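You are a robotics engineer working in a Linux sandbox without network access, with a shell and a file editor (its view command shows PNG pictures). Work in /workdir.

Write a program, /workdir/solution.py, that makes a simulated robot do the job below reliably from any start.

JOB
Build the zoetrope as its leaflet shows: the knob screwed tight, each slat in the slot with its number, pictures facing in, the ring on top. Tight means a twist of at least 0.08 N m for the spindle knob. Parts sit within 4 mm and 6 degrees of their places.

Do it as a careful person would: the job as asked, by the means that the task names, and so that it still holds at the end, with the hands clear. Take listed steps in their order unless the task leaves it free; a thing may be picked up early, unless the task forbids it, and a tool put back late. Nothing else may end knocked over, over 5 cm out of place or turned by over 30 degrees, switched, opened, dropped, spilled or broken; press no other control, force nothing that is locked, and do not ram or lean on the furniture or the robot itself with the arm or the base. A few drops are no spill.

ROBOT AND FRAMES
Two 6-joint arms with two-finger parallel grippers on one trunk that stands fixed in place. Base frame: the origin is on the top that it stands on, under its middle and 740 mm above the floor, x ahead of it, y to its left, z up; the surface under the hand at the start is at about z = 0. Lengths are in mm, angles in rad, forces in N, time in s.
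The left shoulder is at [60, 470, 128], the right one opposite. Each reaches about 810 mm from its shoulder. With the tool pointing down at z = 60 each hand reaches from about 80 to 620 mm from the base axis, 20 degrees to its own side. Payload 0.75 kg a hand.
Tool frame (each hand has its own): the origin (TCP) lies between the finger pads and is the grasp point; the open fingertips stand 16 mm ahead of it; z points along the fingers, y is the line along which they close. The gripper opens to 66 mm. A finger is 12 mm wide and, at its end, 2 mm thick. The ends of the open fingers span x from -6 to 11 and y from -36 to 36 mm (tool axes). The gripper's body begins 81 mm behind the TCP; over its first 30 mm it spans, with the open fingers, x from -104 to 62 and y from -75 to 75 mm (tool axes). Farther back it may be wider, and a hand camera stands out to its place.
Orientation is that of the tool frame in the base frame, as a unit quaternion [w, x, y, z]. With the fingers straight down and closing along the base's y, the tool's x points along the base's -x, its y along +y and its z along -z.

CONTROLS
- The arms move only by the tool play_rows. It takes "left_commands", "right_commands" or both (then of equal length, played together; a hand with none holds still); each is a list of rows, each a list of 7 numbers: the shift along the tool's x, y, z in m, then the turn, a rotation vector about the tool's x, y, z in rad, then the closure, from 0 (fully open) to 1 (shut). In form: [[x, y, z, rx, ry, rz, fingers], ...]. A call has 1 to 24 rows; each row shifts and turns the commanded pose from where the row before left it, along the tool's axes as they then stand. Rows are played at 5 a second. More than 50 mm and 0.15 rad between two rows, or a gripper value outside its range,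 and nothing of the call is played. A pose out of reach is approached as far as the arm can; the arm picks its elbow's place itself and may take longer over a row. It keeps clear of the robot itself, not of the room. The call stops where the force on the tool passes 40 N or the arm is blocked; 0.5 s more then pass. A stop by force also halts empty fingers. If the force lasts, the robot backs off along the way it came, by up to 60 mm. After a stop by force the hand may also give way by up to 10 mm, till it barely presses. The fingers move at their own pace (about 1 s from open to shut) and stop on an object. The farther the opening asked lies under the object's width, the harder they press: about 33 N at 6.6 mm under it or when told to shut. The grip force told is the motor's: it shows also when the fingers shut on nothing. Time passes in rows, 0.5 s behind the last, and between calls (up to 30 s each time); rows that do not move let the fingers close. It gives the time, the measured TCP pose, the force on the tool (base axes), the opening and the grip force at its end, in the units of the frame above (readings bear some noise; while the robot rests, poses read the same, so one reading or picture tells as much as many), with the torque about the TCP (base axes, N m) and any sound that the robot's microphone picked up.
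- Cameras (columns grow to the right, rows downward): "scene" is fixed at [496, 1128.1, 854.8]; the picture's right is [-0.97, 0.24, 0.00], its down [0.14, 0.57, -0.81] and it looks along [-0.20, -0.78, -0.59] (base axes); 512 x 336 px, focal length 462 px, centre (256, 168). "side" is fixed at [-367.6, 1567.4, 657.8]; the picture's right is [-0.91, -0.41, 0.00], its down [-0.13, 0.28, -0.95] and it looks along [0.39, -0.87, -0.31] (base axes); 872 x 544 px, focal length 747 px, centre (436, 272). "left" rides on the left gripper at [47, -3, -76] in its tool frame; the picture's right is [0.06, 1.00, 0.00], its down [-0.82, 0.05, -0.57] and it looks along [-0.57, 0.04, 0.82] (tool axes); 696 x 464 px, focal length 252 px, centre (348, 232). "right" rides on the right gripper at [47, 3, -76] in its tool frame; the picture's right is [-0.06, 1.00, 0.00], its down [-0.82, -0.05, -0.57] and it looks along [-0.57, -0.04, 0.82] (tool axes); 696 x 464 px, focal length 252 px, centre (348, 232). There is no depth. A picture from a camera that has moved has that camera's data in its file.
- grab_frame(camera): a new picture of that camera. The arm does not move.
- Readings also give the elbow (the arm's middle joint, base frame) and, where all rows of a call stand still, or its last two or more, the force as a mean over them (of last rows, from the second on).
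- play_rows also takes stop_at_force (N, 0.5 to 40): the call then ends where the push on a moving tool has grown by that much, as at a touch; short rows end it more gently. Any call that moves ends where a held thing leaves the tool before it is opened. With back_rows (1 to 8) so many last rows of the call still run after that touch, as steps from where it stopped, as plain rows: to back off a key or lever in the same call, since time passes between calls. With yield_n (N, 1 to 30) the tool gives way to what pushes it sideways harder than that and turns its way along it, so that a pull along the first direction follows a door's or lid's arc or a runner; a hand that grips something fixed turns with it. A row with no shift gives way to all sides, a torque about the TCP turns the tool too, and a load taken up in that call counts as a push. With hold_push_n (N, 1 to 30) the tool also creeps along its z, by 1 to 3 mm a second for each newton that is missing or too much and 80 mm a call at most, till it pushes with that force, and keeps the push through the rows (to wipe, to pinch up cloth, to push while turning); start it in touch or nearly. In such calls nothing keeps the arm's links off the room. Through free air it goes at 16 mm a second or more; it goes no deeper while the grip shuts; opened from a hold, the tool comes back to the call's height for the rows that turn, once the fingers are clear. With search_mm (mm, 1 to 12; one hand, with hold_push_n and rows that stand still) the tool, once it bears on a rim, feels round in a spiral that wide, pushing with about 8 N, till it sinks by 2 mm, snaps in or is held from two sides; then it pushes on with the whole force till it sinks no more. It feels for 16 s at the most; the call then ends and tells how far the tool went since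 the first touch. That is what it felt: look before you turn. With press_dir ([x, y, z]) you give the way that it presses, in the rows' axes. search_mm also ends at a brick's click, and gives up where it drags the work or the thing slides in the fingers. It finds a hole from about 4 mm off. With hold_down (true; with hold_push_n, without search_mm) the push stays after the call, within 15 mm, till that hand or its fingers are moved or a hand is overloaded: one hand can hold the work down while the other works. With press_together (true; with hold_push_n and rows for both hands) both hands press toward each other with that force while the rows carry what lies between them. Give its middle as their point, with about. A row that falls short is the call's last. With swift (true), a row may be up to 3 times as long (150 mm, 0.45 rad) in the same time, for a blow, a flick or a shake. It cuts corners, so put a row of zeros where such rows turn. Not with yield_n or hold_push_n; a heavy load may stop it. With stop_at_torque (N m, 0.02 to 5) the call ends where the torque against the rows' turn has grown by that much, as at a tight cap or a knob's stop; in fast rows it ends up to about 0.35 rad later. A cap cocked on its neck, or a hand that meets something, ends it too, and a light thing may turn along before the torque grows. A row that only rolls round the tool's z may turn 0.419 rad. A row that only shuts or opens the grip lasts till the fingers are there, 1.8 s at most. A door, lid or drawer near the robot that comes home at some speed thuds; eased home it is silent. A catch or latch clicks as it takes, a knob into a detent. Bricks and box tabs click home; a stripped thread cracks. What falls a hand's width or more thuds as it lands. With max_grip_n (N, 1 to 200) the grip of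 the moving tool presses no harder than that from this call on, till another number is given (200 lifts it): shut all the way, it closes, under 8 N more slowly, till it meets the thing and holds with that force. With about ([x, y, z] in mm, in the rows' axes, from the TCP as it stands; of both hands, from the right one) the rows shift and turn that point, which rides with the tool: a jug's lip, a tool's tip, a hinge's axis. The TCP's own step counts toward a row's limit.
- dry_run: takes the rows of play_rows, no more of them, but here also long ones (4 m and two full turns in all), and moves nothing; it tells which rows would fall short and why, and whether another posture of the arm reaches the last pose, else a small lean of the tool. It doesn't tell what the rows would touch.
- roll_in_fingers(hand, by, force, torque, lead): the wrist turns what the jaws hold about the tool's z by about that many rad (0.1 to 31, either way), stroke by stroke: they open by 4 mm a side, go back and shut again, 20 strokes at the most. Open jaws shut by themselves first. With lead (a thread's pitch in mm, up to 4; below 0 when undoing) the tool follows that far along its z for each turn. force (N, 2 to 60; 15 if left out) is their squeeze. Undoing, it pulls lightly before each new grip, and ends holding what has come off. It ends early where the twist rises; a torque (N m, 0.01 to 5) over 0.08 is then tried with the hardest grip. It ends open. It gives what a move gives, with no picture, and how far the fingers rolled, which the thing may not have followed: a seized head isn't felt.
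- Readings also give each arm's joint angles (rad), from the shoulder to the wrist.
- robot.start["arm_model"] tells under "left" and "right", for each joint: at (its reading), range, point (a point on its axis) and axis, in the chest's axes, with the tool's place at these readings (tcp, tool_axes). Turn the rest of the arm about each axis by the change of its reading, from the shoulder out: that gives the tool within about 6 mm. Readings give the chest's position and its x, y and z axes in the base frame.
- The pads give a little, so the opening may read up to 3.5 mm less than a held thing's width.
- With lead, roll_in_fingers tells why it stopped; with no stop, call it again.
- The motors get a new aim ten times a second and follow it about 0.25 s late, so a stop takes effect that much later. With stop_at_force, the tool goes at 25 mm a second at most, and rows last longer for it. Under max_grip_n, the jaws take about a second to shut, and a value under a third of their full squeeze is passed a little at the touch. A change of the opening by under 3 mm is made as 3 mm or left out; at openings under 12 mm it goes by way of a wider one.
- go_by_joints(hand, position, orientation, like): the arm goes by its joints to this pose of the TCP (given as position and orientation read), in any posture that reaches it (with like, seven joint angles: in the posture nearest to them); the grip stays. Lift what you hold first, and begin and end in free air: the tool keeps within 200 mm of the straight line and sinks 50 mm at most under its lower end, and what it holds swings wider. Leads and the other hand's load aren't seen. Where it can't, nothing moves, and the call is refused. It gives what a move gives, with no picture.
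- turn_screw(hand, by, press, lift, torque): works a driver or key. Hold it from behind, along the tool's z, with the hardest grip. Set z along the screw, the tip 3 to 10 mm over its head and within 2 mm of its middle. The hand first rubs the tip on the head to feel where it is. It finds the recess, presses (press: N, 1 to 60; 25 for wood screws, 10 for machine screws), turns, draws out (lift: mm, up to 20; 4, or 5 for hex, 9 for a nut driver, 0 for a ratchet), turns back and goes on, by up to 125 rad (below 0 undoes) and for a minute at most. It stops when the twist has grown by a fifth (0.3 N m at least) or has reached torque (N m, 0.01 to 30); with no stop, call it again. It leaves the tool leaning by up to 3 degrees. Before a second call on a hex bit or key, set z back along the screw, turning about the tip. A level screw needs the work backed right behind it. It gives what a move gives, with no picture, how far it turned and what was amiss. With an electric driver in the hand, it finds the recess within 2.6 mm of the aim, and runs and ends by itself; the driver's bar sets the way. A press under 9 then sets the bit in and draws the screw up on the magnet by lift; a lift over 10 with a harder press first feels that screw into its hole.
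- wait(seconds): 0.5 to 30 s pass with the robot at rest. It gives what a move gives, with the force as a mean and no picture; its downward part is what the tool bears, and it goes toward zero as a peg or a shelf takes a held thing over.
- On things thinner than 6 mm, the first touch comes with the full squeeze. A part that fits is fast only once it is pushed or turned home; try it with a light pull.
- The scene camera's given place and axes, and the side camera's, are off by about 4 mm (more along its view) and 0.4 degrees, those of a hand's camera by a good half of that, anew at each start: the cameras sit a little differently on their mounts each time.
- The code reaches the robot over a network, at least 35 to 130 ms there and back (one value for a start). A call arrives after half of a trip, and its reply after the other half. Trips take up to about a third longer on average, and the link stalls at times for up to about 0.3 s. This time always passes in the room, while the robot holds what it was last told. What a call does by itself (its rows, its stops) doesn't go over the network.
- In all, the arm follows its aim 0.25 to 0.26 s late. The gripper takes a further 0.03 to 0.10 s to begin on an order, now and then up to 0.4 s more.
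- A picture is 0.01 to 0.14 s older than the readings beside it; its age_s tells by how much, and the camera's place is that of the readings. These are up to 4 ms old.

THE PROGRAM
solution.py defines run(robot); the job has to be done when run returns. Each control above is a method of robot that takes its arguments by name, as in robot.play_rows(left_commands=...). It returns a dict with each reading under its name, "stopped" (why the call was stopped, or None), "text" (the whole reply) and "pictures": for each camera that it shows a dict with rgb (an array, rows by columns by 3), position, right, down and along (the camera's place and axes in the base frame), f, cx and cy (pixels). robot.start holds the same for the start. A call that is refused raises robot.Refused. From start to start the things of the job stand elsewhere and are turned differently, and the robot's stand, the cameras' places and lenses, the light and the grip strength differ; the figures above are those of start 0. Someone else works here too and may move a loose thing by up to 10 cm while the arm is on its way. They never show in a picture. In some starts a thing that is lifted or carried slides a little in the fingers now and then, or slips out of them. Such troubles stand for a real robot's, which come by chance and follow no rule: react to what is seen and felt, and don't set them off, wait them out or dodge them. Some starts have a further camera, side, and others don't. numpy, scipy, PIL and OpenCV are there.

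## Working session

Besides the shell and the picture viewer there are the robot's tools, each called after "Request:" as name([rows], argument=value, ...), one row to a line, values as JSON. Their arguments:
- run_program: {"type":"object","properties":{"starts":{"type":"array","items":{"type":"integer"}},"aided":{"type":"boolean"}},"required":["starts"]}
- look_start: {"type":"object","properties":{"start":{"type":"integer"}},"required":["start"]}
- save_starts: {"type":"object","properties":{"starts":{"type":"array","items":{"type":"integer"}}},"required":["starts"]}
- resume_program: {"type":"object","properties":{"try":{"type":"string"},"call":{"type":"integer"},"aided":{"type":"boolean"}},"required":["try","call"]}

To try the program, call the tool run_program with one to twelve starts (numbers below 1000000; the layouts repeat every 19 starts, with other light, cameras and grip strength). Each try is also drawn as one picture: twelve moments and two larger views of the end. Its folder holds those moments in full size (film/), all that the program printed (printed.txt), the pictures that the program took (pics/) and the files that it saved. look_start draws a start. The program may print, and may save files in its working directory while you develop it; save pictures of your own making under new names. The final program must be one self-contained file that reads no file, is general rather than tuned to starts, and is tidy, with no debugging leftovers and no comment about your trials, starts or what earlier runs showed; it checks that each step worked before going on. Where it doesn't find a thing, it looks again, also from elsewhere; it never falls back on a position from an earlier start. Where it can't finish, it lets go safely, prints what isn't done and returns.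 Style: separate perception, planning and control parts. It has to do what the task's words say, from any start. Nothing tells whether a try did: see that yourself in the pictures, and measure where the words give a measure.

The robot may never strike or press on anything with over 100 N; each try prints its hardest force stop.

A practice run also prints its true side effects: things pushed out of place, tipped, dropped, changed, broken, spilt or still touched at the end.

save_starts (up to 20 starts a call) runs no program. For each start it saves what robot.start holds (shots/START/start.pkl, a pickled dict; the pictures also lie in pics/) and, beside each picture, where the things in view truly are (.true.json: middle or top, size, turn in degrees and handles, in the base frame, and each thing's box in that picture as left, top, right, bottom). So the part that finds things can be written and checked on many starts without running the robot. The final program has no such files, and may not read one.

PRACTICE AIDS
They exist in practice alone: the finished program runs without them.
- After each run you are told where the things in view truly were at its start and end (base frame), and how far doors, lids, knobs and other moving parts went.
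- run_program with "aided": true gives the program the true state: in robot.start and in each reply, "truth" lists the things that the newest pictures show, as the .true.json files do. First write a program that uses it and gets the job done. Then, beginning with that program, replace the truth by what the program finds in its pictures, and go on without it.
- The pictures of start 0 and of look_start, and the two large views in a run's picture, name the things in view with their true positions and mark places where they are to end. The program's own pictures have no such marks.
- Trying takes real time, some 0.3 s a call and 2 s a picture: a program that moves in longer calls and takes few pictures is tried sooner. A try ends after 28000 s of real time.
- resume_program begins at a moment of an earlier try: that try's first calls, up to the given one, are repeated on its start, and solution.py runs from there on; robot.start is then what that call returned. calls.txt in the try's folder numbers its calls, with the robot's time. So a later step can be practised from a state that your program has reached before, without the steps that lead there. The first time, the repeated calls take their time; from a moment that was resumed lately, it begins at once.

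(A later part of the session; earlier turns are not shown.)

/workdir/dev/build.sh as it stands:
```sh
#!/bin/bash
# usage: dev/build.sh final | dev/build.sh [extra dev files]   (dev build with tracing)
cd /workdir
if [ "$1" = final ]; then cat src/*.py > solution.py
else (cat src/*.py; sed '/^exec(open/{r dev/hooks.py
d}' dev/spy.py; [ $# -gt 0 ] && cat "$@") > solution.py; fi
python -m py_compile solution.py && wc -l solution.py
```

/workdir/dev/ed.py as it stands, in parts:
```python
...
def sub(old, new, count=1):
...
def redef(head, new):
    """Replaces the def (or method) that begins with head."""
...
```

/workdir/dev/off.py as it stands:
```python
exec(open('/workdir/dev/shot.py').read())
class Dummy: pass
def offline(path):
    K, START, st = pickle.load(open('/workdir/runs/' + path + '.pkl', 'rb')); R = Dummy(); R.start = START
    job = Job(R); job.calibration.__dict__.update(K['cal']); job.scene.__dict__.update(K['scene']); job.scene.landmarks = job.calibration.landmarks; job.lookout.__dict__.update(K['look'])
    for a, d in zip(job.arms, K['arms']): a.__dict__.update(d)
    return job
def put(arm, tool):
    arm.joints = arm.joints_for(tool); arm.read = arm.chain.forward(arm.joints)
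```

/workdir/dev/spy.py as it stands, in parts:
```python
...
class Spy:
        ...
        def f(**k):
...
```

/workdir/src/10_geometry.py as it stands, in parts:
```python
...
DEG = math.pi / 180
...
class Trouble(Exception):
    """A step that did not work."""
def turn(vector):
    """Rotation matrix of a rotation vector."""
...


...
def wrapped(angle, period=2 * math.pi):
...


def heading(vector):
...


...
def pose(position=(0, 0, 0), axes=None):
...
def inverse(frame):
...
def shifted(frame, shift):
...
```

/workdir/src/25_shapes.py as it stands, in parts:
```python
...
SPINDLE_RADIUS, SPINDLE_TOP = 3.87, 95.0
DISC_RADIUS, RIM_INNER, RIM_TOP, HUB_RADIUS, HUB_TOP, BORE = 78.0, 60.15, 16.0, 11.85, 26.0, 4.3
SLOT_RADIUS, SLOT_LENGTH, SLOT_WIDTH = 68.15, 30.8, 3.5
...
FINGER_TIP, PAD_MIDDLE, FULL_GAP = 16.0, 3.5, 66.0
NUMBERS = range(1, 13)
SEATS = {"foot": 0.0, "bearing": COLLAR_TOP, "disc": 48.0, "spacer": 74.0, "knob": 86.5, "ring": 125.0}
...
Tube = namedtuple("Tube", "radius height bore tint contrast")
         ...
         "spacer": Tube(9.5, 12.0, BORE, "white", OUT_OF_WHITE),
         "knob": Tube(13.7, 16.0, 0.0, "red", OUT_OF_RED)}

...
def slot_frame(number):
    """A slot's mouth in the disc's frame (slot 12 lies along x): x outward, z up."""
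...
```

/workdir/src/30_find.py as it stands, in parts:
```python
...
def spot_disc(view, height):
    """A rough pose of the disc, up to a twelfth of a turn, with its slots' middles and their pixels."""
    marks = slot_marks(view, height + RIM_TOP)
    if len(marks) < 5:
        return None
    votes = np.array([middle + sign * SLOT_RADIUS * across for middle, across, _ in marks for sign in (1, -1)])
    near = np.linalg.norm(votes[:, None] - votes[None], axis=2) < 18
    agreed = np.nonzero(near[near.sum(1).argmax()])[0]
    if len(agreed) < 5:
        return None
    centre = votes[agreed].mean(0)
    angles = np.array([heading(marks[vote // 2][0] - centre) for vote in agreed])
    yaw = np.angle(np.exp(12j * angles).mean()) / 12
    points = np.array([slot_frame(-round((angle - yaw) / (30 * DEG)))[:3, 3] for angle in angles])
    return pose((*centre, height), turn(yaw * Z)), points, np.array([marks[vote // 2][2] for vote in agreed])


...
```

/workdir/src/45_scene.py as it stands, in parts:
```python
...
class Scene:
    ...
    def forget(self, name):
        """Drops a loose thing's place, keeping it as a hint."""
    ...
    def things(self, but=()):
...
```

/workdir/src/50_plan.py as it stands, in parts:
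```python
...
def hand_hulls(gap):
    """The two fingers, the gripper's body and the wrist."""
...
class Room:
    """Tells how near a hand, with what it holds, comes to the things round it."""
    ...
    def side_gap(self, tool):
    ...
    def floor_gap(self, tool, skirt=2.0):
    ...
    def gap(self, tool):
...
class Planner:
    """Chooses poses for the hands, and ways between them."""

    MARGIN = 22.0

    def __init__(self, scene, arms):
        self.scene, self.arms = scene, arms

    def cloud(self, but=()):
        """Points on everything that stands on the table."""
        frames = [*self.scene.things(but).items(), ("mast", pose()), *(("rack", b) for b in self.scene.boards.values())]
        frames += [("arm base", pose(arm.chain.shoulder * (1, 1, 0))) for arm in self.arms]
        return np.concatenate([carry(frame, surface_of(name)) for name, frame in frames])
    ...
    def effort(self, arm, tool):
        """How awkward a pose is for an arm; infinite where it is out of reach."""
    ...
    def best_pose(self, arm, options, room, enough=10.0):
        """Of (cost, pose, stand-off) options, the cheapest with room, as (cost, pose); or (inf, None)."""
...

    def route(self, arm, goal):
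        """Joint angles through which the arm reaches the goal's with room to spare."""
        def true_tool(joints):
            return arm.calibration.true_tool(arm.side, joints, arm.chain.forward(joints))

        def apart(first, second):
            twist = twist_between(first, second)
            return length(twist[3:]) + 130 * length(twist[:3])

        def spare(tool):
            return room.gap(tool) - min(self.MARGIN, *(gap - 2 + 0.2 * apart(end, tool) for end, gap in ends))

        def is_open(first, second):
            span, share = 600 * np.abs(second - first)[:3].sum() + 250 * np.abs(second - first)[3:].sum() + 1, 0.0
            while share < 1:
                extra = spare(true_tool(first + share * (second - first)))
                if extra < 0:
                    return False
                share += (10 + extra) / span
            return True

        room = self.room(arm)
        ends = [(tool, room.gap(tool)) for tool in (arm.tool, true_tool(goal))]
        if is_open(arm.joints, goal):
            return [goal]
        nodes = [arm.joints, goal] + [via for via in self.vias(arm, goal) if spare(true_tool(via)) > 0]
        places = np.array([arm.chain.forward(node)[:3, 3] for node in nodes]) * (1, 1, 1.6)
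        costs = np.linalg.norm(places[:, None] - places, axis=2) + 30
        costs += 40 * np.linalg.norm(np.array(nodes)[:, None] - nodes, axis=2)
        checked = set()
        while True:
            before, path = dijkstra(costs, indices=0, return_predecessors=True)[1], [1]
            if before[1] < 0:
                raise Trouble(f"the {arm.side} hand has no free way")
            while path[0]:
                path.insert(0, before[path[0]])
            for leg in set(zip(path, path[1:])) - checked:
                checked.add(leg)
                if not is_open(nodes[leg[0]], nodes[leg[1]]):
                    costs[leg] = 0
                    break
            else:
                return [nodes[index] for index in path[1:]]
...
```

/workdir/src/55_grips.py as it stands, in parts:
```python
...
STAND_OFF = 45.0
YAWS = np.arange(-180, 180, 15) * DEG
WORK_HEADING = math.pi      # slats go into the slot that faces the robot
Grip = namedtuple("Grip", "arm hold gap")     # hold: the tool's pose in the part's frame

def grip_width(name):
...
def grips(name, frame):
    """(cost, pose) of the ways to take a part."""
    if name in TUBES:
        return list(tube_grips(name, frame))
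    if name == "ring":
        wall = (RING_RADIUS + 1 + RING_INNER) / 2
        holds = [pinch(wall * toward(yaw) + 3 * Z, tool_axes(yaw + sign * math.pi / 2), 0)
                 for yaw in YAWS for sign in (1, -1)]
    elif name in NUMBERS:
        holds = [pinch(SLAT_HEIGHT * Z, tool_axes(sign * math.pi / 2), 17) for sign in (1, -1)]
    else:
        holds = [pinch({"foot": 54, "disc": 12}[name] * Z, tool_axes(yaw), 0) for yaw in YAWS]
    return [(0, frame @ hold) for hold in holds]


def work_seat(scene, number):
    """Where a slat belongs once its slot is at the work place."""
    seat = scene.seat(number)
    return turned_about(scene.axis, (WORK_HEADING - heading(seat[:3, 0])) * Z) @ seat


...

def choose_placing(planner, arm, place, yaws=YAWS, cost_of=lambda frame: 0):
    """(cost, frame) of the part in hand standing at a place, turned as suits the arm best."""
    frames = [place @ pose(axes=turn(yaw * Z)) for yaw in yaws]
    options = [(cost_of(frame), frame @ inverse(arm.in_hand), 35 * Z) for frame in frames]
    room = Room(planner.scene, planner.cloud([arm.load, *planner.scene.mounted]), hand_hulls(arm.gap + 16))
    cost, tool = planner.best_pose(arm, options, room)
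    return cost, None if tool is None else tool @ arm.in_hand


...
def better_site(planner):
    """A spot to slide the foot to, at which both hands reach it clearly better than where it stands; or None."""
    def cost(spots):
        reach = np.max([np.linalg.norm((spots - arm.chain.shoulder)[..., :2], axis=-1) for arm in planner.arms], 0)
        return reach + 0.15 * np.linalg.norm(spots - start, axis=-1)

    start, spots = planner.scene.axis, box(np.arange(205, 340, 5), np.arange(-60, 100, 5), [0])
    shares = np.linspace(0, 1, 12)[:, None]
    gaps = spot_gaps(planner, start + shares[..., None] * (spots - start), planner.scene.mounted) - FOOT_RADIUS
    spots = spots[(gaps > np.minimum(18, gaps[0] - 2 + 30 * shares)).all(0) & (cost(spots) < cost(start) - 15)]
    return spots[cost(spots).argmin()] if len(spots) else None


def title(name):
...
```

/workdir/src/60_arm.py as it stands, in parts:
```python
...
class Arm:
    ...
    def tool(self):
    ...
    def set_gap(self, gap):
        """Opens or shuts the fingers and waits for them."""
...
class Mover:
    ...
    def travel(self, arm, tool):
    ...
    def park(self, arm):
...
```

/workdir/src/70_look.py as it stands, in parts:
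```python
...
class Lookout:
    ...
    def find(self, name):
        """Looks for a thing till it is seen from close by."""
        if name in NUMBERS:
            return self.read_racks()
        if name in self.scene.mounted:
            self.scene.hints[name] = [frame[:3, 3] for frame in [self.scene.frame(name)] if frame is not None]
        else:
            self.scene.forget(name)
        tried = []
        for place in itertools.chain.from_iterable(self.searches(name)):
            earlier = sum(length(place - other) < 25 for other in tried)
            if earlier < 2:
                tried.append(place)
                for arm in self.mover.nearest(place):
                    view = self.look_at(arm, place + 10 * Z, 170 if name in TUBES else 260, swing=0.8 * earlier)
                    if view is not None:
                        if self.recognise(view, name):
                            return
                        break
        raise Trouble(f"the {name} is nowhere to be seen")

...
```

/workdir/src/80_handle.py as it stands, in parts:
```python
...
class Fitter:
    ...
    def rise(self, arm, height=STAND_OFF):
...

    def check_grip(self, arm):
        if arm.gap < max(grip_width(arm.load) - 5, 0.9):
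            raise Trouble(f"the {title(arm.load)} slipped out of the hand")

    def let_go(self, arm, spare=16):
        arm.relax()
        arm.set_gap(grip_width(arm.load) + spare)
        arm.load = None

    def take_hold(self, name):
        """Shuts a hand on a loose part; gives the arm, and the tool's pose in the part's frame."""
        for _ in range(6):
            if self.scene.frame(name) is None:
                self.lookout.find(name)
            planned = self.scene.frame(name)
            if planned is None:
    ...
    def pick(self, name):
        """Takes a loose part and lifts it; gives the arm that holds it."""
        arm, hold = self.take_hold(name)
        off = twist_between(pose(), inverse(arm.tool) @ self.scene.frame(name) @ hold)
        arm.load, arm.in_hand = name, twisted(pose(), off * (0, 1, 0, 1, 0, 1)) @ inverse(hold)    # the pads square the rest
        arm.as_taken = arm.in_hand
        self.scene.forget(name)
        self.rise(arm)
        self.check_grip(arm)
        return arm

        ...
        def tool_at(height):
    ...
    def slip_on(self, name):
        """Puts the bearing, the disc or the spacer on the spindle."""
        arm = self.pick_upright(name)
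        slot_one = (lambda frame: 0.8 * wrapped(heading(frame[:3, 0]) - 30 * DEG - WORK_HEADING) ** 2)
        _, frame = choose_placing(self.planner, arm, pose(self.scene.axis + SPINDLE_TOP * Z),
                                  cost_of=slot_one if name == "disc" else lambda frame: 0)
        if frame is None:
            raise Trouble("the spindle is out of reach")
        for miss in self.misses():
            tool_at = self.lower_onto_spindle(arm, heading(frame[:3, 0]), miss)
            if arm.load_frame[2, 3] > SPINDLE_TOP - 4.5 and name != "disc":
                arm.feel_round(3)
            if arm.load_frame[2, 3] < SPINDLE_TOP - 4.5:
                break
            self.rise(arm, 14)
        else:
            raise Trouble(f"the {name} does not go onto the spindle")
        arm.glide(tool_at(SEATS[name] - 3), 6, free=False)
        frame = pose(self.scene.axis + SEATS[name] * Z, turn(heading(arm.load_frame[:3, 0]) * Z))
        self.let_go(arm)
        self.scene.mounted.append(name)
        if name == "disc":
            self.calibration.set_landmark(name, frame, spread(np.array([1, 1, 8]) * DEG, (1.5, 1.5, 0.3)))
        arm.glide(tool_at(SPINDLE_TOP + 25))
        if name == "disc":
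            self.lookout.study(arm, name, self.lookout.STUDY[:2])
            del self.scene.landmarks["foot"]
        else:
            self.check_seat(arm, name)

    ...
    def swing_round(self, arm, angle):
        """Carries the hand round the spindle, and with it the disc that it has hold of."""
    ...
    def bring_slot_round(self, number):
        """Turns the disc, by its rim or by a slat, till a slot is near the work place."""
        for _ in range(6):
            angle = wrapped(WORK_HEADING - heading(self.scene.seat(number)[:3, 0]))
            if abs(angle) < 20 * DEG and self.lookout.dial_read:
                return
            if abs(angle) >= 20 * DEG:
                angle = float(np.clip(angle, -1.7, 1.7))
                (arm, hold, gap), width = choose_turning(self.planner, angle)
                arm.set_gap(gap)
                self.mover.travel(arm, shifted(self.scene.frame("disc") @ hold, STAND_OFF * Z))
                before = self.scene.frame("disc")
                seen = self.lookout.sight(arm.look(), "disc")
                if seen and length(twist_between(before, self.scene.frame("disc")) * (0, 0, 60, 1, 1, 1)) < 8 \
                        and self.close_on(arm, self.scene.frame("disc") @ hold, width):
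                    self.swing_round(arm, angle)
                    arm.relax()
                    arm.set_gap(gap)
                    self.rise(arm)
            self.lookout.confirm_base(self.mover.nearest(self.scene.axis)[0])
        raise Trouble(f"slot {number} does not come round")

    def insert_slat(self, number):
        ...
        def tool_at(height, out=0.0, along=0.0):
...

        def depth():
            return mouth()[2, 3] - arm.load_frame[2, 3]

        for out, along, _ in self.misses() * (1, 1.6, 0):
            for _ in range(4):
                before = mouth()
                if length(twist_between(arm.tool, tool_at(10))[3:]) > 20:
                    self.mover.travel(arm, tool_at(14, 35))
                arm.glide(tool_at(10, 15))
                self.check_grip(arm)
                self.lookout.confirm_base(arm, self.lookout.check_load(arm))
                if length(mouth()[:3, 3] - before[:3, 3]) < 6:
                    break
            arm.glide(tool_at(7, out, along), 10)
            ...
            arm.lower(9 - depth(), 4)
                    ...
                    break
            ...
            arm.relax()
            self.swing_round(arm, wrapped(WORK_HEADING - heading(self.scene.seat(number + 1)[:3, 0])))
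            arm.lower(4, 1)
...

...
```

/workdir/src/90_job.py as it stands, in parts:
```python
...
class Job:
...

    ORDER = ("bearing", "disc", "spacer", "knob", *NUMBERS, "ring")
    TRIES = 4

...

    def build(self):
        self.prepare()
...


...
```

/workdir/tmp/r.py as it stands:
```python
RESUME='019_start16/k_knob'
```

```bash
cd /workdir && python - <<'E'
import sys; sys.path.insert(0,'dev')
from ed import *
sub('"knob": Tube(13.7, 16.0,','"knob": Tube(13.3, 17.0,')
sub("WORK_HEADING = math.pi      # slats go into the slot that faces the robot\n","")
redef("def work_seat(", '''
def work_seat(planner):
    """The place on the disc's rim at which both hands set slats in best; x points outward."""
    def cost(seat):
        options = [(0, tool, 25 * seat[:3, 0]) for _, tool in grips(1, seat)]
        return max(planner.best_pose(arm, options, room, 25)[0] for arm in planner.arms) + 0.05 * seat[0, 0]

    scene = planner.scene
    room = Room(scene, planner.cloud(scene.mounted), hand_hulls(20))
    rim_top = pose(SLOT_RADIUS * X + (SEATS["disc"] + RIM_TOP) * Z)
    return min((pose(scene.axis, turn(angle * Z)) @ rim_top for angle in YAWS), key=cost)


def turn_to_work(planner, number, disc=None):
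    """How far the disc has to turn to bring a slot to the work place."""
    slot = (planner.scene.frame("disc") if disc is None else disc) @ slot_frame(number)
    return wrapped(heading(work_seat(planner)[:3, 0]) - heading(slot[:3, 0]))
''')
sub("""        if name in NUMBERS:
            return planner.effort(arm, work_seat(scene, name) @ hold)
        if name == "disc":
            seat = scene.seat(name) @ pose(45 * Z, turn((WORK_HEADING + 30 * DEG) * Z))
            return min(3, planner.effort(arm, seat @ hold))
        return 0

    scene, best = planner.scene, (math.inf, None)
    frame = scene.frame(name)
""","""        if name in NUMBERS:
            return planner.effort(arm, work @ hold)
        if name == "disc":
            return min(3, planner.effort(arm, pose(scene.axis + SPINDLE_TOP * Z, work[:3, :3] @ turn(30 * DEG * Z)) @ hold))
        return 0

    scene, best = planner.scene, (math.inf, None)
    frame, work = scene.frame(name), work_seat(planner)
""")
sub("""        slot_one = (lambda frame: 0.8 * wrapped(heading(frame[:3, 0]) - 30 * DEG - WORK_HEADING) ** 2)
        _, frame = choose_placing(self.planner, arm, pose(self.scene.axis + SPINDLE_TOP * Z),
                                  cost_of=slot_one if name == "disc" else lambda frame: 0)
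""","""        slot_one_at_work = work_seat(self.planner)[:3, :3] @ turn(30 * DEG * Z)
        _, frame = choose_placing(self.planner, arm, pose(self.scene.axis + SPINDLE_TOP * Z, slot_one_at_work),
                                  0.8 if name == "disc" else 0)
""")
sub('''def choose_placing(planner, arm, place, yaws=YAWS, cost_of=lambda frame: 0):
    """(cost, frame) of the part in hand standing at a place, turned as suits the arm best."""
    frames = [place @ pose(axes=turn(yaw * Z)) for yaw in yaws]
    options = [(cost_of(frame), frame @ inverse(arm.in_hand), 35 * Z) for frame in frames]
''','''def choose_placing(planner, arm, place, turn_cost=0.0):
    """(cost, frame) of the part in hand standing at a place, turned as suits the arm best."""
    options = [(turn_cost * yaw ** 2, place @ pose(axes=turn(yaw * Z)) @ inverse(arm.in_hand), 35 * Z) for yaw in YAWS]
''')
sub('''def turn_to_work(planner, number, disc=None):
    """How far the disc has to turn to bring a slot to the work place."""
    slot = (planner.scene.frame("disc") if disc is None else disc) @ slot_frame(number)
    return wrapped(heading(work_seat(planner)[:3, 0]) - heading(slot[:3, 0]))''','''def turn_to_work(planner, number):
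    """How far the disc has to turn to bring a slot to the work place."""
    return wrapped(heading(work_seat(planner)[:3, 0]) - heading(planner.scene.seat(number)[:3, 0]))''')
sub("angle = wrapped(WORK_HEADING - heading(self.scene.seat(number)[:3, 0]))","angle = turn_to_work(self.planner, number)")
sub("self.swing_round(arm, wrapped(WORK_HEADING - heading(self.scene.seat(number + 1)[:3, 0])))","self.swing_round(arm, np.clip(turn_to_work(self.planner, number + 1), -0.9, 0.9))")
sub("np.arange(205, 340, 5)","np.arange(235, 340, 5)")
sub("""                    self.mover.travel(arm, tool_at(14, 35))
""","""                    self.mover.travel(arm, max((tool_at(14, away) for away in (35, 25, 15)), key=self.planner.room(arm).gap))
""")
E
echo "RESUME='020_start16/k_1'" > tmp/r.py; dev/build.sh tmp/r.py
```

```text
2360 solution.py
```

Request:
resume_program(try="020_start16", call=280, aided=true)

```text
start 16: the program ran to its end; ended at 435 s after 11 calls; force stops 0; side effects: zo slat1 is still touched; picture: runs/021_start16/film.png
truly, at the start (base frame, mm): zoetrope foot middle [324.0, 32.0, 47.0], turned -89.0 degrees; brass bearing middle [222.0, 68.0, 6.0], turned 33.0 degrees; slotted disc middle [237.0, 285.0, 22.0], turned 166.0 degrees; white spacer middle [284.0, 416.0, 15.0], turned -1.0 degrees; picture slat middle [496.0, -243.0, 52.0], turned -91.0 degrees; picture slat middle [487.0, 372.0, 52.0], turned -89.0 degrees; picture slat middle [494.0, -405.0, 52.0], turned -91.0 degrees; picture slat middle [490.0, 210.0, 52.0], turned -89.0 degrees; picture slat middle [485.0, 480.0, 52.0], turned -89.0 degrees; picture slat middle [497.0, -189.0, 52.0], turned -91.0 degrees; picture slat middle [488.0, 318.0, 52.0],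 turned -89.0 degrees; picture slat middle [495.0, -351.0, 52.0], turned -91.0 degrees; picture slat middle [486.0, 426.0, 52.0], turned -89.0 degrees; picture slat middle [498.0, -135.0, 52.0], turned -91.0 degrees; picture slat middle [495.0, -297.0, 52.0], turned -91.0 degrees; picture slat middle [489.0, 264.0, 52.0], turned -89.0 degrees
truly, at the end (base frame, mm): zoetrope foot middle [211.0, 5.0, 47.0], turned -100.0 degrees; slotted disc middle [211.0, 5.0, 61.0], turned 108.0 degrees; white spacer middle [211.0, 5.0, 80.0], turned -57.0 degrees; picture slat middle [495.0, -243.0, 90.0], turned -91.0 degrees; picture slat middle [487.0, 372.0, 52.0], turned -89.0 degrees; picture slat middle [494.0, -405.0, 52.0], turned -91.0 degrees; picture slat middle [490.0, 210.0, 52.0], turned -89.0 degrees; picture slat middle [485.0, 480.0, 52.0], turned -89.0 degrees; picture slat middle [497.0, -189.0, 52.0], turned -91.0 degrees; picture slat middle [488.0, 318.0, 52.0], turned -89.0 degrees; picture slat middle [495.0, -351.0, 52.0], turned -91.0 degrees; picture slat middle [486.0, 426.0, 52.0], turned -89.0 degrees; picture slat middle [498.0, -135.0, 52.0], turned -91.0 degrees; picture slat middle [496.0, -297.0, 52.0], turned -91.0 degrees; picture slat middle [489.0, 264.0, 52.0], turned -89.0 degrees; top ring middle [380.0, -213.0, 17.0], turned 167.0 degrees
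```

```bash
cd /workdir; cat runs/021_start16/out.txt | cut -c1-200 | head -90
```

```text
 280     0  KEPT 1
 280     0  insert_slat 1
 280     0   bring_slot_round 1
 280     0   pick 1
 280     0    choose_grip 1 -> (R,[-0.  -3.5 84. ]^180.0>90,25.00) tool [ 486.8 -253.6   92.9]^0.3>-91
 284   427    refit v60 1 -> True fit(0.78,49) d[-0.2  0.2 -0.1  2.4  4.6 -0. ] est [ 489.6 -245.2   51.4] ^0.2>-2 true [497.0, -243.0, 52.0] ^0>-91.0
 290   433    close_on R -> True gap 2.0 off [-0.  -0.3  0.   0.   0.2  0.4]
 291   435   TROUBLE insert_slat the right hand has no free way
 291   435  EXC Trouble('the right hand has no free way') [('build', 2235), ('mount', 2347), ('mount', 2222), ('insert_slat', 2124), ('travel', 1508), ('route', 1141)]
 291   435  KEPT end
 291   435  END ['foot', 'bearing', 'disc', 'spacer', 'knob'] cpu 4
```

```bash
cd /workdir && cat > tmp/a.py <<'E'
exec(open('/workdir/dev/off.py').read())
J=offline('021_start16/k_end'); sc=J.scene; P=J.planner; arm=J.arms[1]
room=P.room(arm); fr=sc.frame('disc')@slot_frame(1); fr=pose(fr[:3,3],turn(heading(fr[:3,0])*Z))
print(work_seat(P), room.side_gap(arm.tool), room.floor_gap(arm.tool))
for a in (35,25,15):
    G=fr@pose((a,0,14))@inverse(arm.in_hand); print(a,G[:3,3],room.side_gap(G),room.floor_gap(G),[round(room.side_gap(shifted(G,h*Z))) for h in (10,20,40,60,100)])
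for h in range(0,100,10): print(h,room.side_gap(shifted(arm.tool,h*Z)))
print([ (n,f[:3,3].round()) for n,f in sc.things().items()])
E
python tmp/a.py 2>&1 | cut -c1-1500 | tail -22
```

```text
[[ -0.87  -0.5    0.   146.46]
 [  0.5   -0.87   0.    36.36]
 [  0.     0.     1.    64.  ]
 [  0.     0.     0.     1.  ]] 20.218673706054688 38.375254077682214
35 [105.7  28.6 163.1] -2.9760055541992188 78.65942739543307 [-3, -3, -3, -3, -3]
25 [115.45  26.36 163.1 ] 7.023994445800781 78.65942739543307 [7, 7, 7, 7, 7]
15 [125.19  24.12 163.1 ] 13.944068908691406 78.65942739543307 [17, 17, 17, 17, 17]
0 20.218673706054688
10 20.315963745117188
20 20.413249969482422
30 20.510536193847656
40 20.60782241821289
50 20.705108642578125
60 20.80239486694336
70 23.223907470703125
80 33.1431884765625
90 43.03044128417969
[('foot', array([205.,   2.,   0.])), ('bearing', array([205.,   2.,  36.])), ('disc', array([205.,   2.,  49.])), ('spacer', array([205.,   2.,  74.])), ('knob', array([205.,   2.,  86.])), ('leaflet', array([548.,  16.,   0.])), (4, array([486., 205.,  10.])), (12, array([485., 259.,  10.])), (7, array([485., 313.,  10.])), (2, array([484., 368.,  11.])), (9, array([483., 422.,  11.])), (5, array([483., 476.,  11.])), (3, array([ 483., -412.,    9.])), (8, array([ 484., -358.,    9.])), (11, array([ 486., -304.,    9.])), (6, array([ 489., -196.,    9.])), (10, array([ 490., -142.,    9.])), ('ring', array([ 371., -219.,   10.]))]
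```

```bash
cd /workdir && python - <<'E'
import sys; sys.path.insert(0,'dev')
from ed import *
sub("    MARGIN = 22.0\n","    MARGINS = (22.0, 13.0, 6.0)\n")
sub('''    def route(self, arm, goal):
        """Joint angles through which the arm reaches the goal's with room to spare."""
''','''    def route(self, arm, goal):
        """Joint angles through which the arm reaches the goal's with as much room to spare as can be had."""
        room = self.room(arm)
        for margin in self.MARGINS:
            corners = self.route_with(arm, goal, room, margin)
            if corners:
                return corners
        raise Trouble(f"the {arm.side} hand has no free way")

    def route_with(self, arm, goal, room, margin):
        """The shortest way that keeps a margin from things, except near ends that are nearer to them; or None."""
''')
sub("min(self.MARGIN, *(gap - 2 + 0.2 * apart(end, tool) for end, gap in ends))","min(margin, *(gap - 3 + margin / 110 * apart(end, tool) for end, gap in ends))")
sub("""        room = self.room(arm)
        ends = [(tool""","""        ends = [(tool""")
sub("""                raise Trouble(f"the {arm.side} hand has no free way")
            while path[0]:""","""                return None
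            while path[0]:""")
sub("""        self.scene.forget(name)
        self.rise(arm)
        self.check_grip(arm)""","""        self.scene.forget(name)
        self.rise(arm, 60 if name in NUMBERS else STAND_OFF)
        self.check_grip(arm)""")
sub('''gives the arm that holds it."""
''','''gives the arm that holds it."""
        for arm in self.mover.arms:
            if arm.load == name:
                return arm
''')
sub('''    def check_grip(self, arm):
        if arm.gap < max(grip_width(arm.load) - 5, 0.9):
            raise Trouble(f"the {title(arm.load)} slipped out of the hand")
''','''    def check_grip(self, arm):
        name = arm.load
        if arm.gap < max(grip_width(name) - 5, 0.9):
            arm.load = None
            self.scene.hints[name] = [arm.tool[:3, 3] * (1, 1, 0), *self.scene.hints.get(name, [])]
            raise Trouble(f"the {title(name)} slipped out of the hand")

    def recover(self):
        """Gets both hands clear after a step has failed."""
        for arm in self.mover.arms:
            if not arm.load:
                arm.set_gap(min(FULL_GAP, arm.gap + 14))
            if self.planner.room(arm).gap(arm.tool) < 15:
                self.rise(arm)
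''')
redef("def build(self", '''
    def attempt(self, step, *arguments):
        for tries_left in reversed(range(self.TRIES)):
            try:
                return step(*arguments)
            except (Trouble, self.robot.Refused):
                self.fitter.recover()
                if not tries_left:
                    raise

    def build(self):
        self.attempt(self.prepare)
        for name in self.ORDER:
            if name not in self.scene.mounted:
                self.attempt(self.mount, name)
        for arm in self.arms:
            self.mover.park(arm)
''')
sub("    TRIES = 4","    TRIES = 3")
E
dev/build.sh
```

```text
2392 solution.py
```

Request:
run_program(starts=[16,1,0,4,5,10], aided=true)

```text
start 16: the program ran to its end; ended at 1017 s after 683 calls; force stops 0; side effects: zo slat12 is still touched; picture: runs/022_start16/film.png
truly, at the start (base frame, mm): zoetrope foot middle [324.0, 32.0, 47.0], turned -89.0 degrees; brass bearing middle [222.0, 68.0, 6.0], turned 33.0 degrees; slotted disc middle [237.0, 285.0, 22.0], turned 166.0 degrees; white spacer middle [284.0, 416.0, 15.0], turned -1.0 degrees; picture slat middle [496.0, -243.0, 52.0], turned -91.0 degrees; picture slat middle [487.0, 372.0, 52.0], turned -89.0 degrees; picture slat middle [494.0, -405.0, 52.0], turned -91.0 degrees; picture slat middle [490.0, 210.0, 52.0], turned -89.0 degrees; picture slat middle [485.0, 480.0, 52.0], turned -89.0 degrees; picture slat middle [497.0, -189.0, 52.0], turned -91.0 degrees; picture slat middle [488.0, 318.0, 52.0], turned -89.0 degrees; picture slat middle [495.0, -351.0, 52.0], turned -91.0 degrees; picture slat middle [486.0, 426.0, 52.0], turned -89.0 degrees; picture slat middle [498.0,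 -135.0, 52.0], turned -91.0 degrees; picture slat middle [495.0, -297.0, 52.0], turned -91.0 degrees; picture slat middle [489.0, 264.0, 52.0], turned -89.0 degrees
truly, at the end (base frame, mm): zoetrope foot middle [294.0, 6.0, 47.0], turned -89.0 degrees; brass bearing middle [294.0, 6.0, 42.0], turned -151.0 degrees; slotted disc middle [294.0, 7.0, 61.0], turned 92.0 degrees; white spacer middle [294.0, 7.0, 80.0], turned 160.0 degrees; picture slat middle [235.0, 38.0, 95.0], turned 62.0 degrees; picture slat middle [257.0, 66.0, 95.0], turned 32.0 degrees; picture slat middle [292.0, 75.0, 95.0], turned 2.0 degrees; picture slat middle [327.0, 68.0, 95.0], turned -28.0 degrees; picture slat middle [352.0, 43.0, 95.0], turned -58.0 degrees; picture slat middle [363.0, 9.0, 95.0], turned -88.0 degrees; picture slat middle [354.0, -25.0, 95.0], turned -118.0 degrees; picture slat middle [328.0, -49.0, 95.0], turned -148.0 degrees; picture slat middle [296.0, -61.0, 95.0], turned -178.0 degrees; picture slat middle [263.0, -52.0, 95.0], turned 152.0 degrees; picture slat middle [236.0, -29.0, 95.0], turned 122.0 degrees; picture slat middle [213.0, 5.0, 165.0], turned 92.0 degrees

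start 1: the program ran to its end; ended at 1061 s after 691 calls; force stops 0; side effects: zo slat12 is still touched; picture: runs/022_start1/film.png
truly, at the start (base frame, mm): zoetrope foot middle [325.0, 26.0, 47.0], turned -74.0 degrees; brass bearing middle [268.0, 428.0, 15.0], turned -29.0 degrees; slotted disc middle [274.0, 234.0, 22.0], turned -169.0 degrees; white spacer middle [459.0, 216.0, 15.0], turned 93.0 degrees; picture slat middle [483.0, -234.0, 52.0], turned -85.0 degrees; picture slat middle [494.0, 356.0, 52.0], turned -85.0 degrees; picture slat middle [497.0, -395.0, 52.0], turned -85.0 degrees; picture slat middle [507.0, 194.0, 52.0], turned -85.0 degrees; picture slat middle [485.0, 463.0, 52.0], turned -85.0 degrees; picture slat middle [479.0, -180.0, 52.0], turned -85.0 degrees; picture slat middle [498.0, 302.0, 52.0], turned -85.0 degrees; picture slat middle [492.0, -341.0, 52.0], turned -85.0 degrees; picture slat middle [489.0, 410.0, 52.0], turned -85.0 degrees; picture slat middle [474.0, -126.0, 52.0], turned -85.0 degrees; picture slat middle [488.0, -287.0, 52.0], turned -85.0 degrees; picture slat middle [502.0, 248.0, 52.0], turned -85.0 degrees
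truly, at the end (base frame, mm): zoetrope foot middle [239.0, 4.0, 47.0], turned -68.0 degrees; brass bearing middle [239.0, 3.0, 42.0], turned -47.0 degrees; slotted disc middle [239.0, 4.0, 61.0], turned 91.0 degrees; white spacer middle [238.0, 4.0, 80.0], turned -135.0 degrees; picture slat middle [181.0, 36.0, 95.0], turned 61.0 degrees; picture slat middle [204.0, 62.0, 95.0], turned 31.0 degrees; picture slat middle [238.0, 73.0, 95.0], turned 1.0 degrees; picture slat middle [273.0, 64.0, 95.0], turned -29.0 degrees; picture slat middle [299.0, 39.0, 95.0], turned -59.0 degrees; picture slat middle [307.0, 5.0, 95.0], turned -89.0 degrees; picture slat middle [299.0, -30.0, 95.0], turned -119.0 degrees; picture slat middle [273.0, -55.0, 95.0], turned -149.0 degrees; picture slat middle [239.0, -63.0, 95.0], turned -179.0 degrees; picture slat middle [206.0, -54.0, 95.0], turned 151.0 degrees; picture slat middle [180.0, -31.0, 95.0], turned 121.0 degrees; picture slat middle [158.0, 3.0, 159.0], turned 90.0 degrees

start 0: the program ran to its end; ended at 1140 s after 722 calls; force stops 0; side effects: none; picture: runs/022_start0/film.png
truly, at the start (base frame, mm): zoetrope foot middle [236.0, 46.0, 47.0], turned -91.0 degrees; brass bearing middle [360.0, 229.0, 15.0], turned 140.0 degrees; slotted disc middle [153.0, 249.0, 22.0], turned 136.0 degrees; white spacer middle [376.0, 77.0, 6.0], turned -6.0 degrees; picture slat middle [396.0, -218.0, 52.0], turned -89.0 degrees; picture slat middle [411.0, 366.0, 52.0], turned -90.0 degrees; picture slat middle [400.0, -380.0, 52.0], turned -89.0 degrees; picture slat middle [411.0, 204.0, 52.0], turned -90.0 degrees; picture slat middle [411.0, 474.0, 52.0], turned -90.0 degrees; picture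 slat middle [395.0, -164.0, 52.0], turned -89.0 degrees; picture slat middle [411.0, 312.0, 52.0], turned -90.0 degrees; picture slat middle [399.0, -326.0, 52.0], turned -89.0 degrees; picture slat middle [411.0, 420.0, 52.0], turned -90.0 degrees; picture slat middle [394.0, -110.0, 52.0], turned -89.0 degrees; picture slat middle [398.0, -272.0, 52.0], turned -89.0 degrees; picture slat middle [411.0, 258.0, 52.0], turned -90.0 degrees
truly, at the end (base frame, mm): zoetrope foot middle [230.0, 15.0, 47.0], turned -98.0 degrees; brass bearing middle [230.0, 15.0, 42.0], turned 134.0 degrees; slotted disc middle [230.0, 15.0, 61.0], turned 103.0 degrees; white spacer middle [230.0, 15.0, 80.0], turned -85.0 degrees; picture slat middle [167.0, 34.0, 95.0], turned 73.0 degrees; picture slat middle [184.0, 65.0, 95.0], turned 43.0 degrees; picture slat middle [215.0, 81.0, 95.0], turned 13.0 degrees; picture slat middle [251.0, 81.0, 95.0], turned -17.0 degrees; picture slat middle [282.0, 62.0, 95.0], turned -47.0 degrees; picture slat middle [298.0, 31.0, 95.0], turned -77.0 degrees; picture slat middle [296.0, -5.0, 95.0], turned -107.0 degrees; picture slat middle [277.0, -35.0, 95.0], turned -137.0 degrees; picture slat middle [245.0, -49.0, 95.0], turned -167.0 degrees; picture slat middle [211.0, -48.0, 95.0], turned 163.0 degrees; picture slat middle [182.0, -31.0, 95.0], turned 133.0 degrees; picture slat middle [411.0, 257.0, 52.0], turned -90.0 degrees

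start 4: the program ran to its end; ended at 1205 s after 797 calls; force stops 0; side effects: zo ring is still touched; picture: runs/022_start4/film.png
truly, at the start (base frame, mm): zoetrope foot middle [352.0, 42.0, 47.0], turned -75.0 degrees; brass bearing middle [215.0, 426.0, 6.0], turned 131.0 degrees; slotted disc middle [255.0, 282.0, 22.0], turned 79.0 degrees; white spacer middle [290.0, 400.0, 15.0], turned -58.0 degrees; picture slat middle [479.0, -250.0, 52.0], turned -90.0 degrees; picture slat middle [504.0, 372.0, 52.0], turned -92.0 degrees; picture slat middle [480.0, -412.0, 52.0], turned -90.0 degrees; picture slat middle [499.0, 210.0, 52.0], turned -92.0 degrees; picture slat middle [507.0, 480.0, 52.0], turned -92.0 degrees; picture slat middle [479.0, -196.0, 52.0], turned -90.0 degrees; picture slat middle [503.0, 318.0, 52.0], turned -92.0 degrees; picture slat middle [479.0, -358.0, 52.0], turned -90.0 degrees; picture slat middle [506.0, 426.0, 52.0], turned -92.0 degrees; picture slat middle [478.0, -142.0, 52.0], turned -90.0 degrees; picture slat middle [479.0, -304.0, 52.0], turned -90.0 degrees; picture slat middle [501.0, 264.0, 52.0], turned -92.0 degrees
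truly, at the end (base frame, mm): zoetrope foot middle [230.0, -4.0, 47.0], turned -72.0 degrees; brass bearing middle [230.0, -4.0, 42.0], turned 78.0 degrees; slotted disc middle [230.0, -3.0, 61.0], turned 90.0 degrees; white spacer middle [230.0, -3.0, 80.0], turned 135.0 degrees; picture slat middle [172.0, 30.0, 95.0], turned 60.0 degrees; picture slat middle [195.0, 57.0, 95.0], turned 30.0 degrees; picture slat middle [230.0, 66.0, 95.0], turned 0.0 degrees; picture slat middle [264.0, 55.0, 95.0], turned -30.0 degrees; picture slat middle [291.0, 31.0, 95.0], turned -60.0 degrees; picture slat middle [300.0, -4.0, 95.0], turned -90.0 degrees; picture slat middle [289.0, -38.0, 95.0], turned -120.0 degrees; picture slat middle [263.0, -61.0, 95.0], turned -150.0 degrees; picture slat middle [230.0, -71.0, 95.0], turned 180.0 degrees; picture slat middle [197.0, -61.0, 95.0], turned 150.0 degrees; picture slat middle [173.0, -36.0, 95.0], turned 120.0 degrees; picture slat middle [162.0, -3.0, 95.0], turned 90.0 degrees

start 5: the program ran to its end; ended at 280 s after 165 calls; force stops 0; side effects: none; picture: runs/022_start5/film.png
truly, at the start (base frame, mm): zoetrope foot middle [266.0, 95.0, 47.0], turned -95.0 degrees; brass bearing middle [254.0, 453.0, 15.0], turned -164.0 degrees; slotted disc middle [311.0, 319.0, 22.0], turned -90.0 degrees; white spacer middle [113.0, 248.0, 6.0], turned -132.0 degrees; picture slat middle [431.0, -198.0, 52.0], turned -90.0 degrees; picture slat middle [461.0, 416.0, 52.0], turned -90.0 degrees; picture slat middle [430.0, -360.0, 52.0], turned -90.0 degrees; picture slat middle [461.0, 254.0, 52.0], turned -90.0 degrees; picture slat middle [461.0, 524.0, 52.0], turned -90.0 degrees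; picture slat middle [431.0, -144.0, 52.0], turned -90.0 degrees; picture slat middle [461.0, 362.0, 52.0], turned -90.0 degrees; picture slat middle [430.0, -306.0, 52.0], turned -90.0 degrees; picture slat middle [461.0, 470.0, 52.0], turned -90.0 degrees; picture slat middle [431.0, -90.0, 52.0], turned -90.0 degrees; picture slat middle [431.0, -252.0, 52.0], turned -90.0 degrees; picture slat middle [461.0, 308.0, 52.0], turned -90.0 degrees
truly, at the end (base frame, mm): zoetrope foot middle [266.0, 95.0, 47.0], turned -95.0 degrees; brass bearing middle [254.0, 453.0, 15.0], turned -164.0 degrees; slotted disc middle [311.0, 319.0, 22.0], turned -90.0 degrees; white spacer middle [113.0, 248.0, 6.0], turned -132.0 degrees; picture slat middle [431.0, -198.0, 52.0], turned -90.0 degrees; picture slat middle [461.0, 416.0, 52.0], turned -90.0 degrees; picture slat middle [430.0, -360.0, 52.0], turned -90.0 degrees; picture slat middle [461.0, 254.0, 52.0], turned -90.0 degrees; picture slat middle [461.0, 524.0, 52.0], turned -90.0 degrees; picture slat middle [431.0, -144.0, 52.0], turned -90.0 degrees; picture slat middle [461.0, 362.0, 52.0], turned -90.0 degrees; picture slat middle [430.0, -306.0, 52.0], turned -90.0 degrees; picture slat middle [461.0, 470.0, 52.0], turned -90.0 degrees; picture slat middle [431.0, -90.0, 52.0], turned -90.0 degrees; picture slat middle [431.0, -252.0, 52.0], turned -90.0 degrees; picture slat middle [461.0, 308.0, 52.0], turned -90.0 degrees

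start 10: the program ran to its end; ended at 1120 s after 709 calls; force stops 0; side effects: zo slat12 is still touched; picture: runs/022_start10/film.png
truly, at the start (base frame, mm): zoetrope foot middle [356.0, 34.0, 47.0], turned -95.0 degrees; brass bearing middle [268.0, 149.0, 6.0], turned -151.0 degrees; slotted disc middle [271.0, 302.0, 22.0], turned 101.0 degrees; white spacer middle [314.0, 183.0, 15.0], turned -47.0 degrees; picture slat middle [486.0, -228.0, 52.0], turned -84.0 degrees; picture slat middle [511.0, 366.0, 52.0], turned -90.0 degrees; picture slat middle [502.0, -389.0, 52.0], turned -84.0 degrees; picture slat middle [511.0, 204.0, 52.0], turned -90.0 degrees; picture slat middle [511.0, 474.0, 52.0], turned -90.0 degrees; picture slat middle [481.0, -174.0, 52.0], turned -84.0 degrees; picture slat middle [511.0, 312.0, 52.0], turned -90.0 degrees; picture slat middle [497.0, -335.0, 52.0], turned -84.0 degrees; picture slat middle [511.0, 420.0, 52.0], turned -90.0 degrees; picture slat middle [475.0, -120.0, 52.0], turned -84.0 degrees; picture slat middle [491.0, -281.0, 52.0], turned -84.0 degrees; picture slat middle [511.0, 258.0, 52.0], turned -90.0 degrees
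truly, at the end (base frame, mm): zoetrope foot middle [230.0, -4.0, 47.0], turned -92.0 degrees; brass bearing middle [231.0, -4.0, 42.0], turned -96.0 degrees; slotted disc middle [231.0, -4.0, 61.0], turned 89.0 degrees; white spacer middle [231.0, -4.0, 80.0], turned -136.0 degrees; picture slat middle [174.0, 31.0, 95.0], turned 59.0 degrees; picture slat middle [199.0, 54.0, 95.0], turned 29.0 degrees; picture slat middle [232.0, 66.0, 95.0], turned -1.0 degrees; picture slat middle [267.0, 56.0, 95.0], turned -31.0 degrees; picture slat middle [292.0, 30.0, 95.0], turned -61.0 degrees; picture slat middle [300.0, -6.0, 95.0], turned -91.0 degrees; picture slat middle [289.0, -39.0, 95.0], turned -121.0 degrees; picture slat middle [263.0, -63.0, 95.0], turned -151.0 degrees; picture slat middle [229.0, -70.0, 95.0], turned 179.0 degrees; picture slat middle [196.0, -60.0, 95.0], turned 149.0 degrees; picture slat middle [170.0, -37.0, 95.0], turned 119.0 degrees; picture slat middle [151.0, -2.0, 165.0], turned 89.0 degrees
```

```bash
cd /workdir; cat > dev/sum.sh <<'E'
#!/bin/bash
for d in /workdir/runs/$1_start*; do echo "== $(basename $d)"; grep -E "TROUBLE|EXC|END|STOPPED" $d/out.txt | grep -v "torque grew" | sed 's/(the readings are.*//; s/  */ /g' | cut -c1-${2:-190} | tail -${3:-7}; done
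E
chmod +x dev/sum.sh; dev/sum.sh 022
```

```text
== 022_start0
 622 980 TROUBLE bring_slot_round slot 12 does not come round
 670 1058 TROUBLE bring_slot_round slot 12 does not come round
 722 1140 TROUBLE bring_slot_round slot 12 does not come round
 722 1140 EXC Trouble('slot 12 does not come round') [('build', 2266), ('attempt', 2256), ('mount', 2380), ('mount', 2244), ('insert_slat', 2129), ('bring_slot_round', 2126)]
 722 1140 END ['foot', 'bearing', 'disc', 'spacer', 'knob', 1, 2, 3, 4, 5, 6, 7, 8, 9, 10, 11] cpu 94
== 022_start1
 608 953 TROUBLE find the disc is nowhere to be seen
 649 1006 TROUBLE find the disc is nowhere to be seen
 690 1059 TROUBLE find the disc is nowhere to be seen
 691 1061 EXC Trouble('the disc is nowhere to be seen') [('build', 2266), ('attempt', 2256), ('mount', 2380), ('mount', 2244), ('insert_slat', 2149), ('confirm_base', 1681), ('find', 1746)]
 691 1061 END ['foot', 'bearing', 'disc', 'spacer', 'knob', 1, 2, 3, 4, 5, 6, 7, 8, 9, 10, 11] cpu 90
== 022_start10
 626 1010 TROUBLE find the disc is nowhere to be seen
 667 1064 TROUBLE find the disc is nowhere to be seen
 708 1118 TROUBLE find the disc is nowhere to be seen
 709 1120 EXC Trouble('the disc is nowhere to be seen') [('build', 2266), ('attempt', 2256), ('mount', 2380), ('mount', 2244), ('insert_slat', 2149), ('confirm_base', 1681), ('find', 1746)]
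 709 1120 END ['foot', 'bearing', 'disc', 'spacer', 'knob', 1, 2, 3, 4, 5, 6, 7, 8, 9, 10, 11] cpu 109
== 022_start16
 601 912 TROUBLE find the disc is nowhere to be seen
 641 962 TROUBLE find the disc is nowhere to be seen
 681 1013 TROUBLE find the disc is nowhere to be seen
 683 1017 EXC Trouble('the disc is nowhere to be seen') [('build', 2266), ('attempt', 2256), ('mount', 2380), ('mount', 2244), ('insert_slat', 2149), ('confirm_base', 1681), ('find', 1746)]
 683 1017 END ['foot', 'bearing', 'disc', 'spacer', 'knob', 1, 2, 3, 4, 5, 6, 7, 8, 9, 10, 11] cpu 75
== 022_start4
 659 1035 TROUBLE find the disc is nowhere to be seen
 727 1120 TROUBLE find the disc is nowhere to be seen
 762 1163 TROUBLE find the disc is nowhere to be seen
 797 1205 TROUBLE find the disc is nowhere to be seen
 797 1205 EXC Trouble('the disc is nowhere to be seen') [('build', 2266), ('attempt', 2256), ('mount', 2380), ('mount', 2249), ('lay_ring', 2192), ('confirm_base', 1681), ('find', 1746)]
 797 1205 END ['foot', 'bearing', 'disc', 'spacer', 'knob', 1, 2, 3, 4, 5, 6, 7, 8, 9, 10, 11, 12] cpu 123
== 022_start5
 55 96 TROUBLE find the right hand was stopped on its way
 110 187 STOPPED stopped in row 10 (right hand): the arm was blocked (upper arm on something outside); the commanded pose is now the measured one
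 110 187 TROUBLE find the right hand was stopped on its way
 165 280 STOPPED stopped in row 10 (right hand): the arm was blocked (upper arm on something outside); the commanded pose is now the measured one
 165 280 TROUBLE find the right hand was stopped on its way
 165 280 EXC Trouble('the right hand was stopped on its way') [('build', 2263), ('attempt', 2256), ('prepare', 2238), ('find', 1741), ('look_at', 1553), ('travel', 1517)]
 165 280 END ['foot'] cpu 45
```

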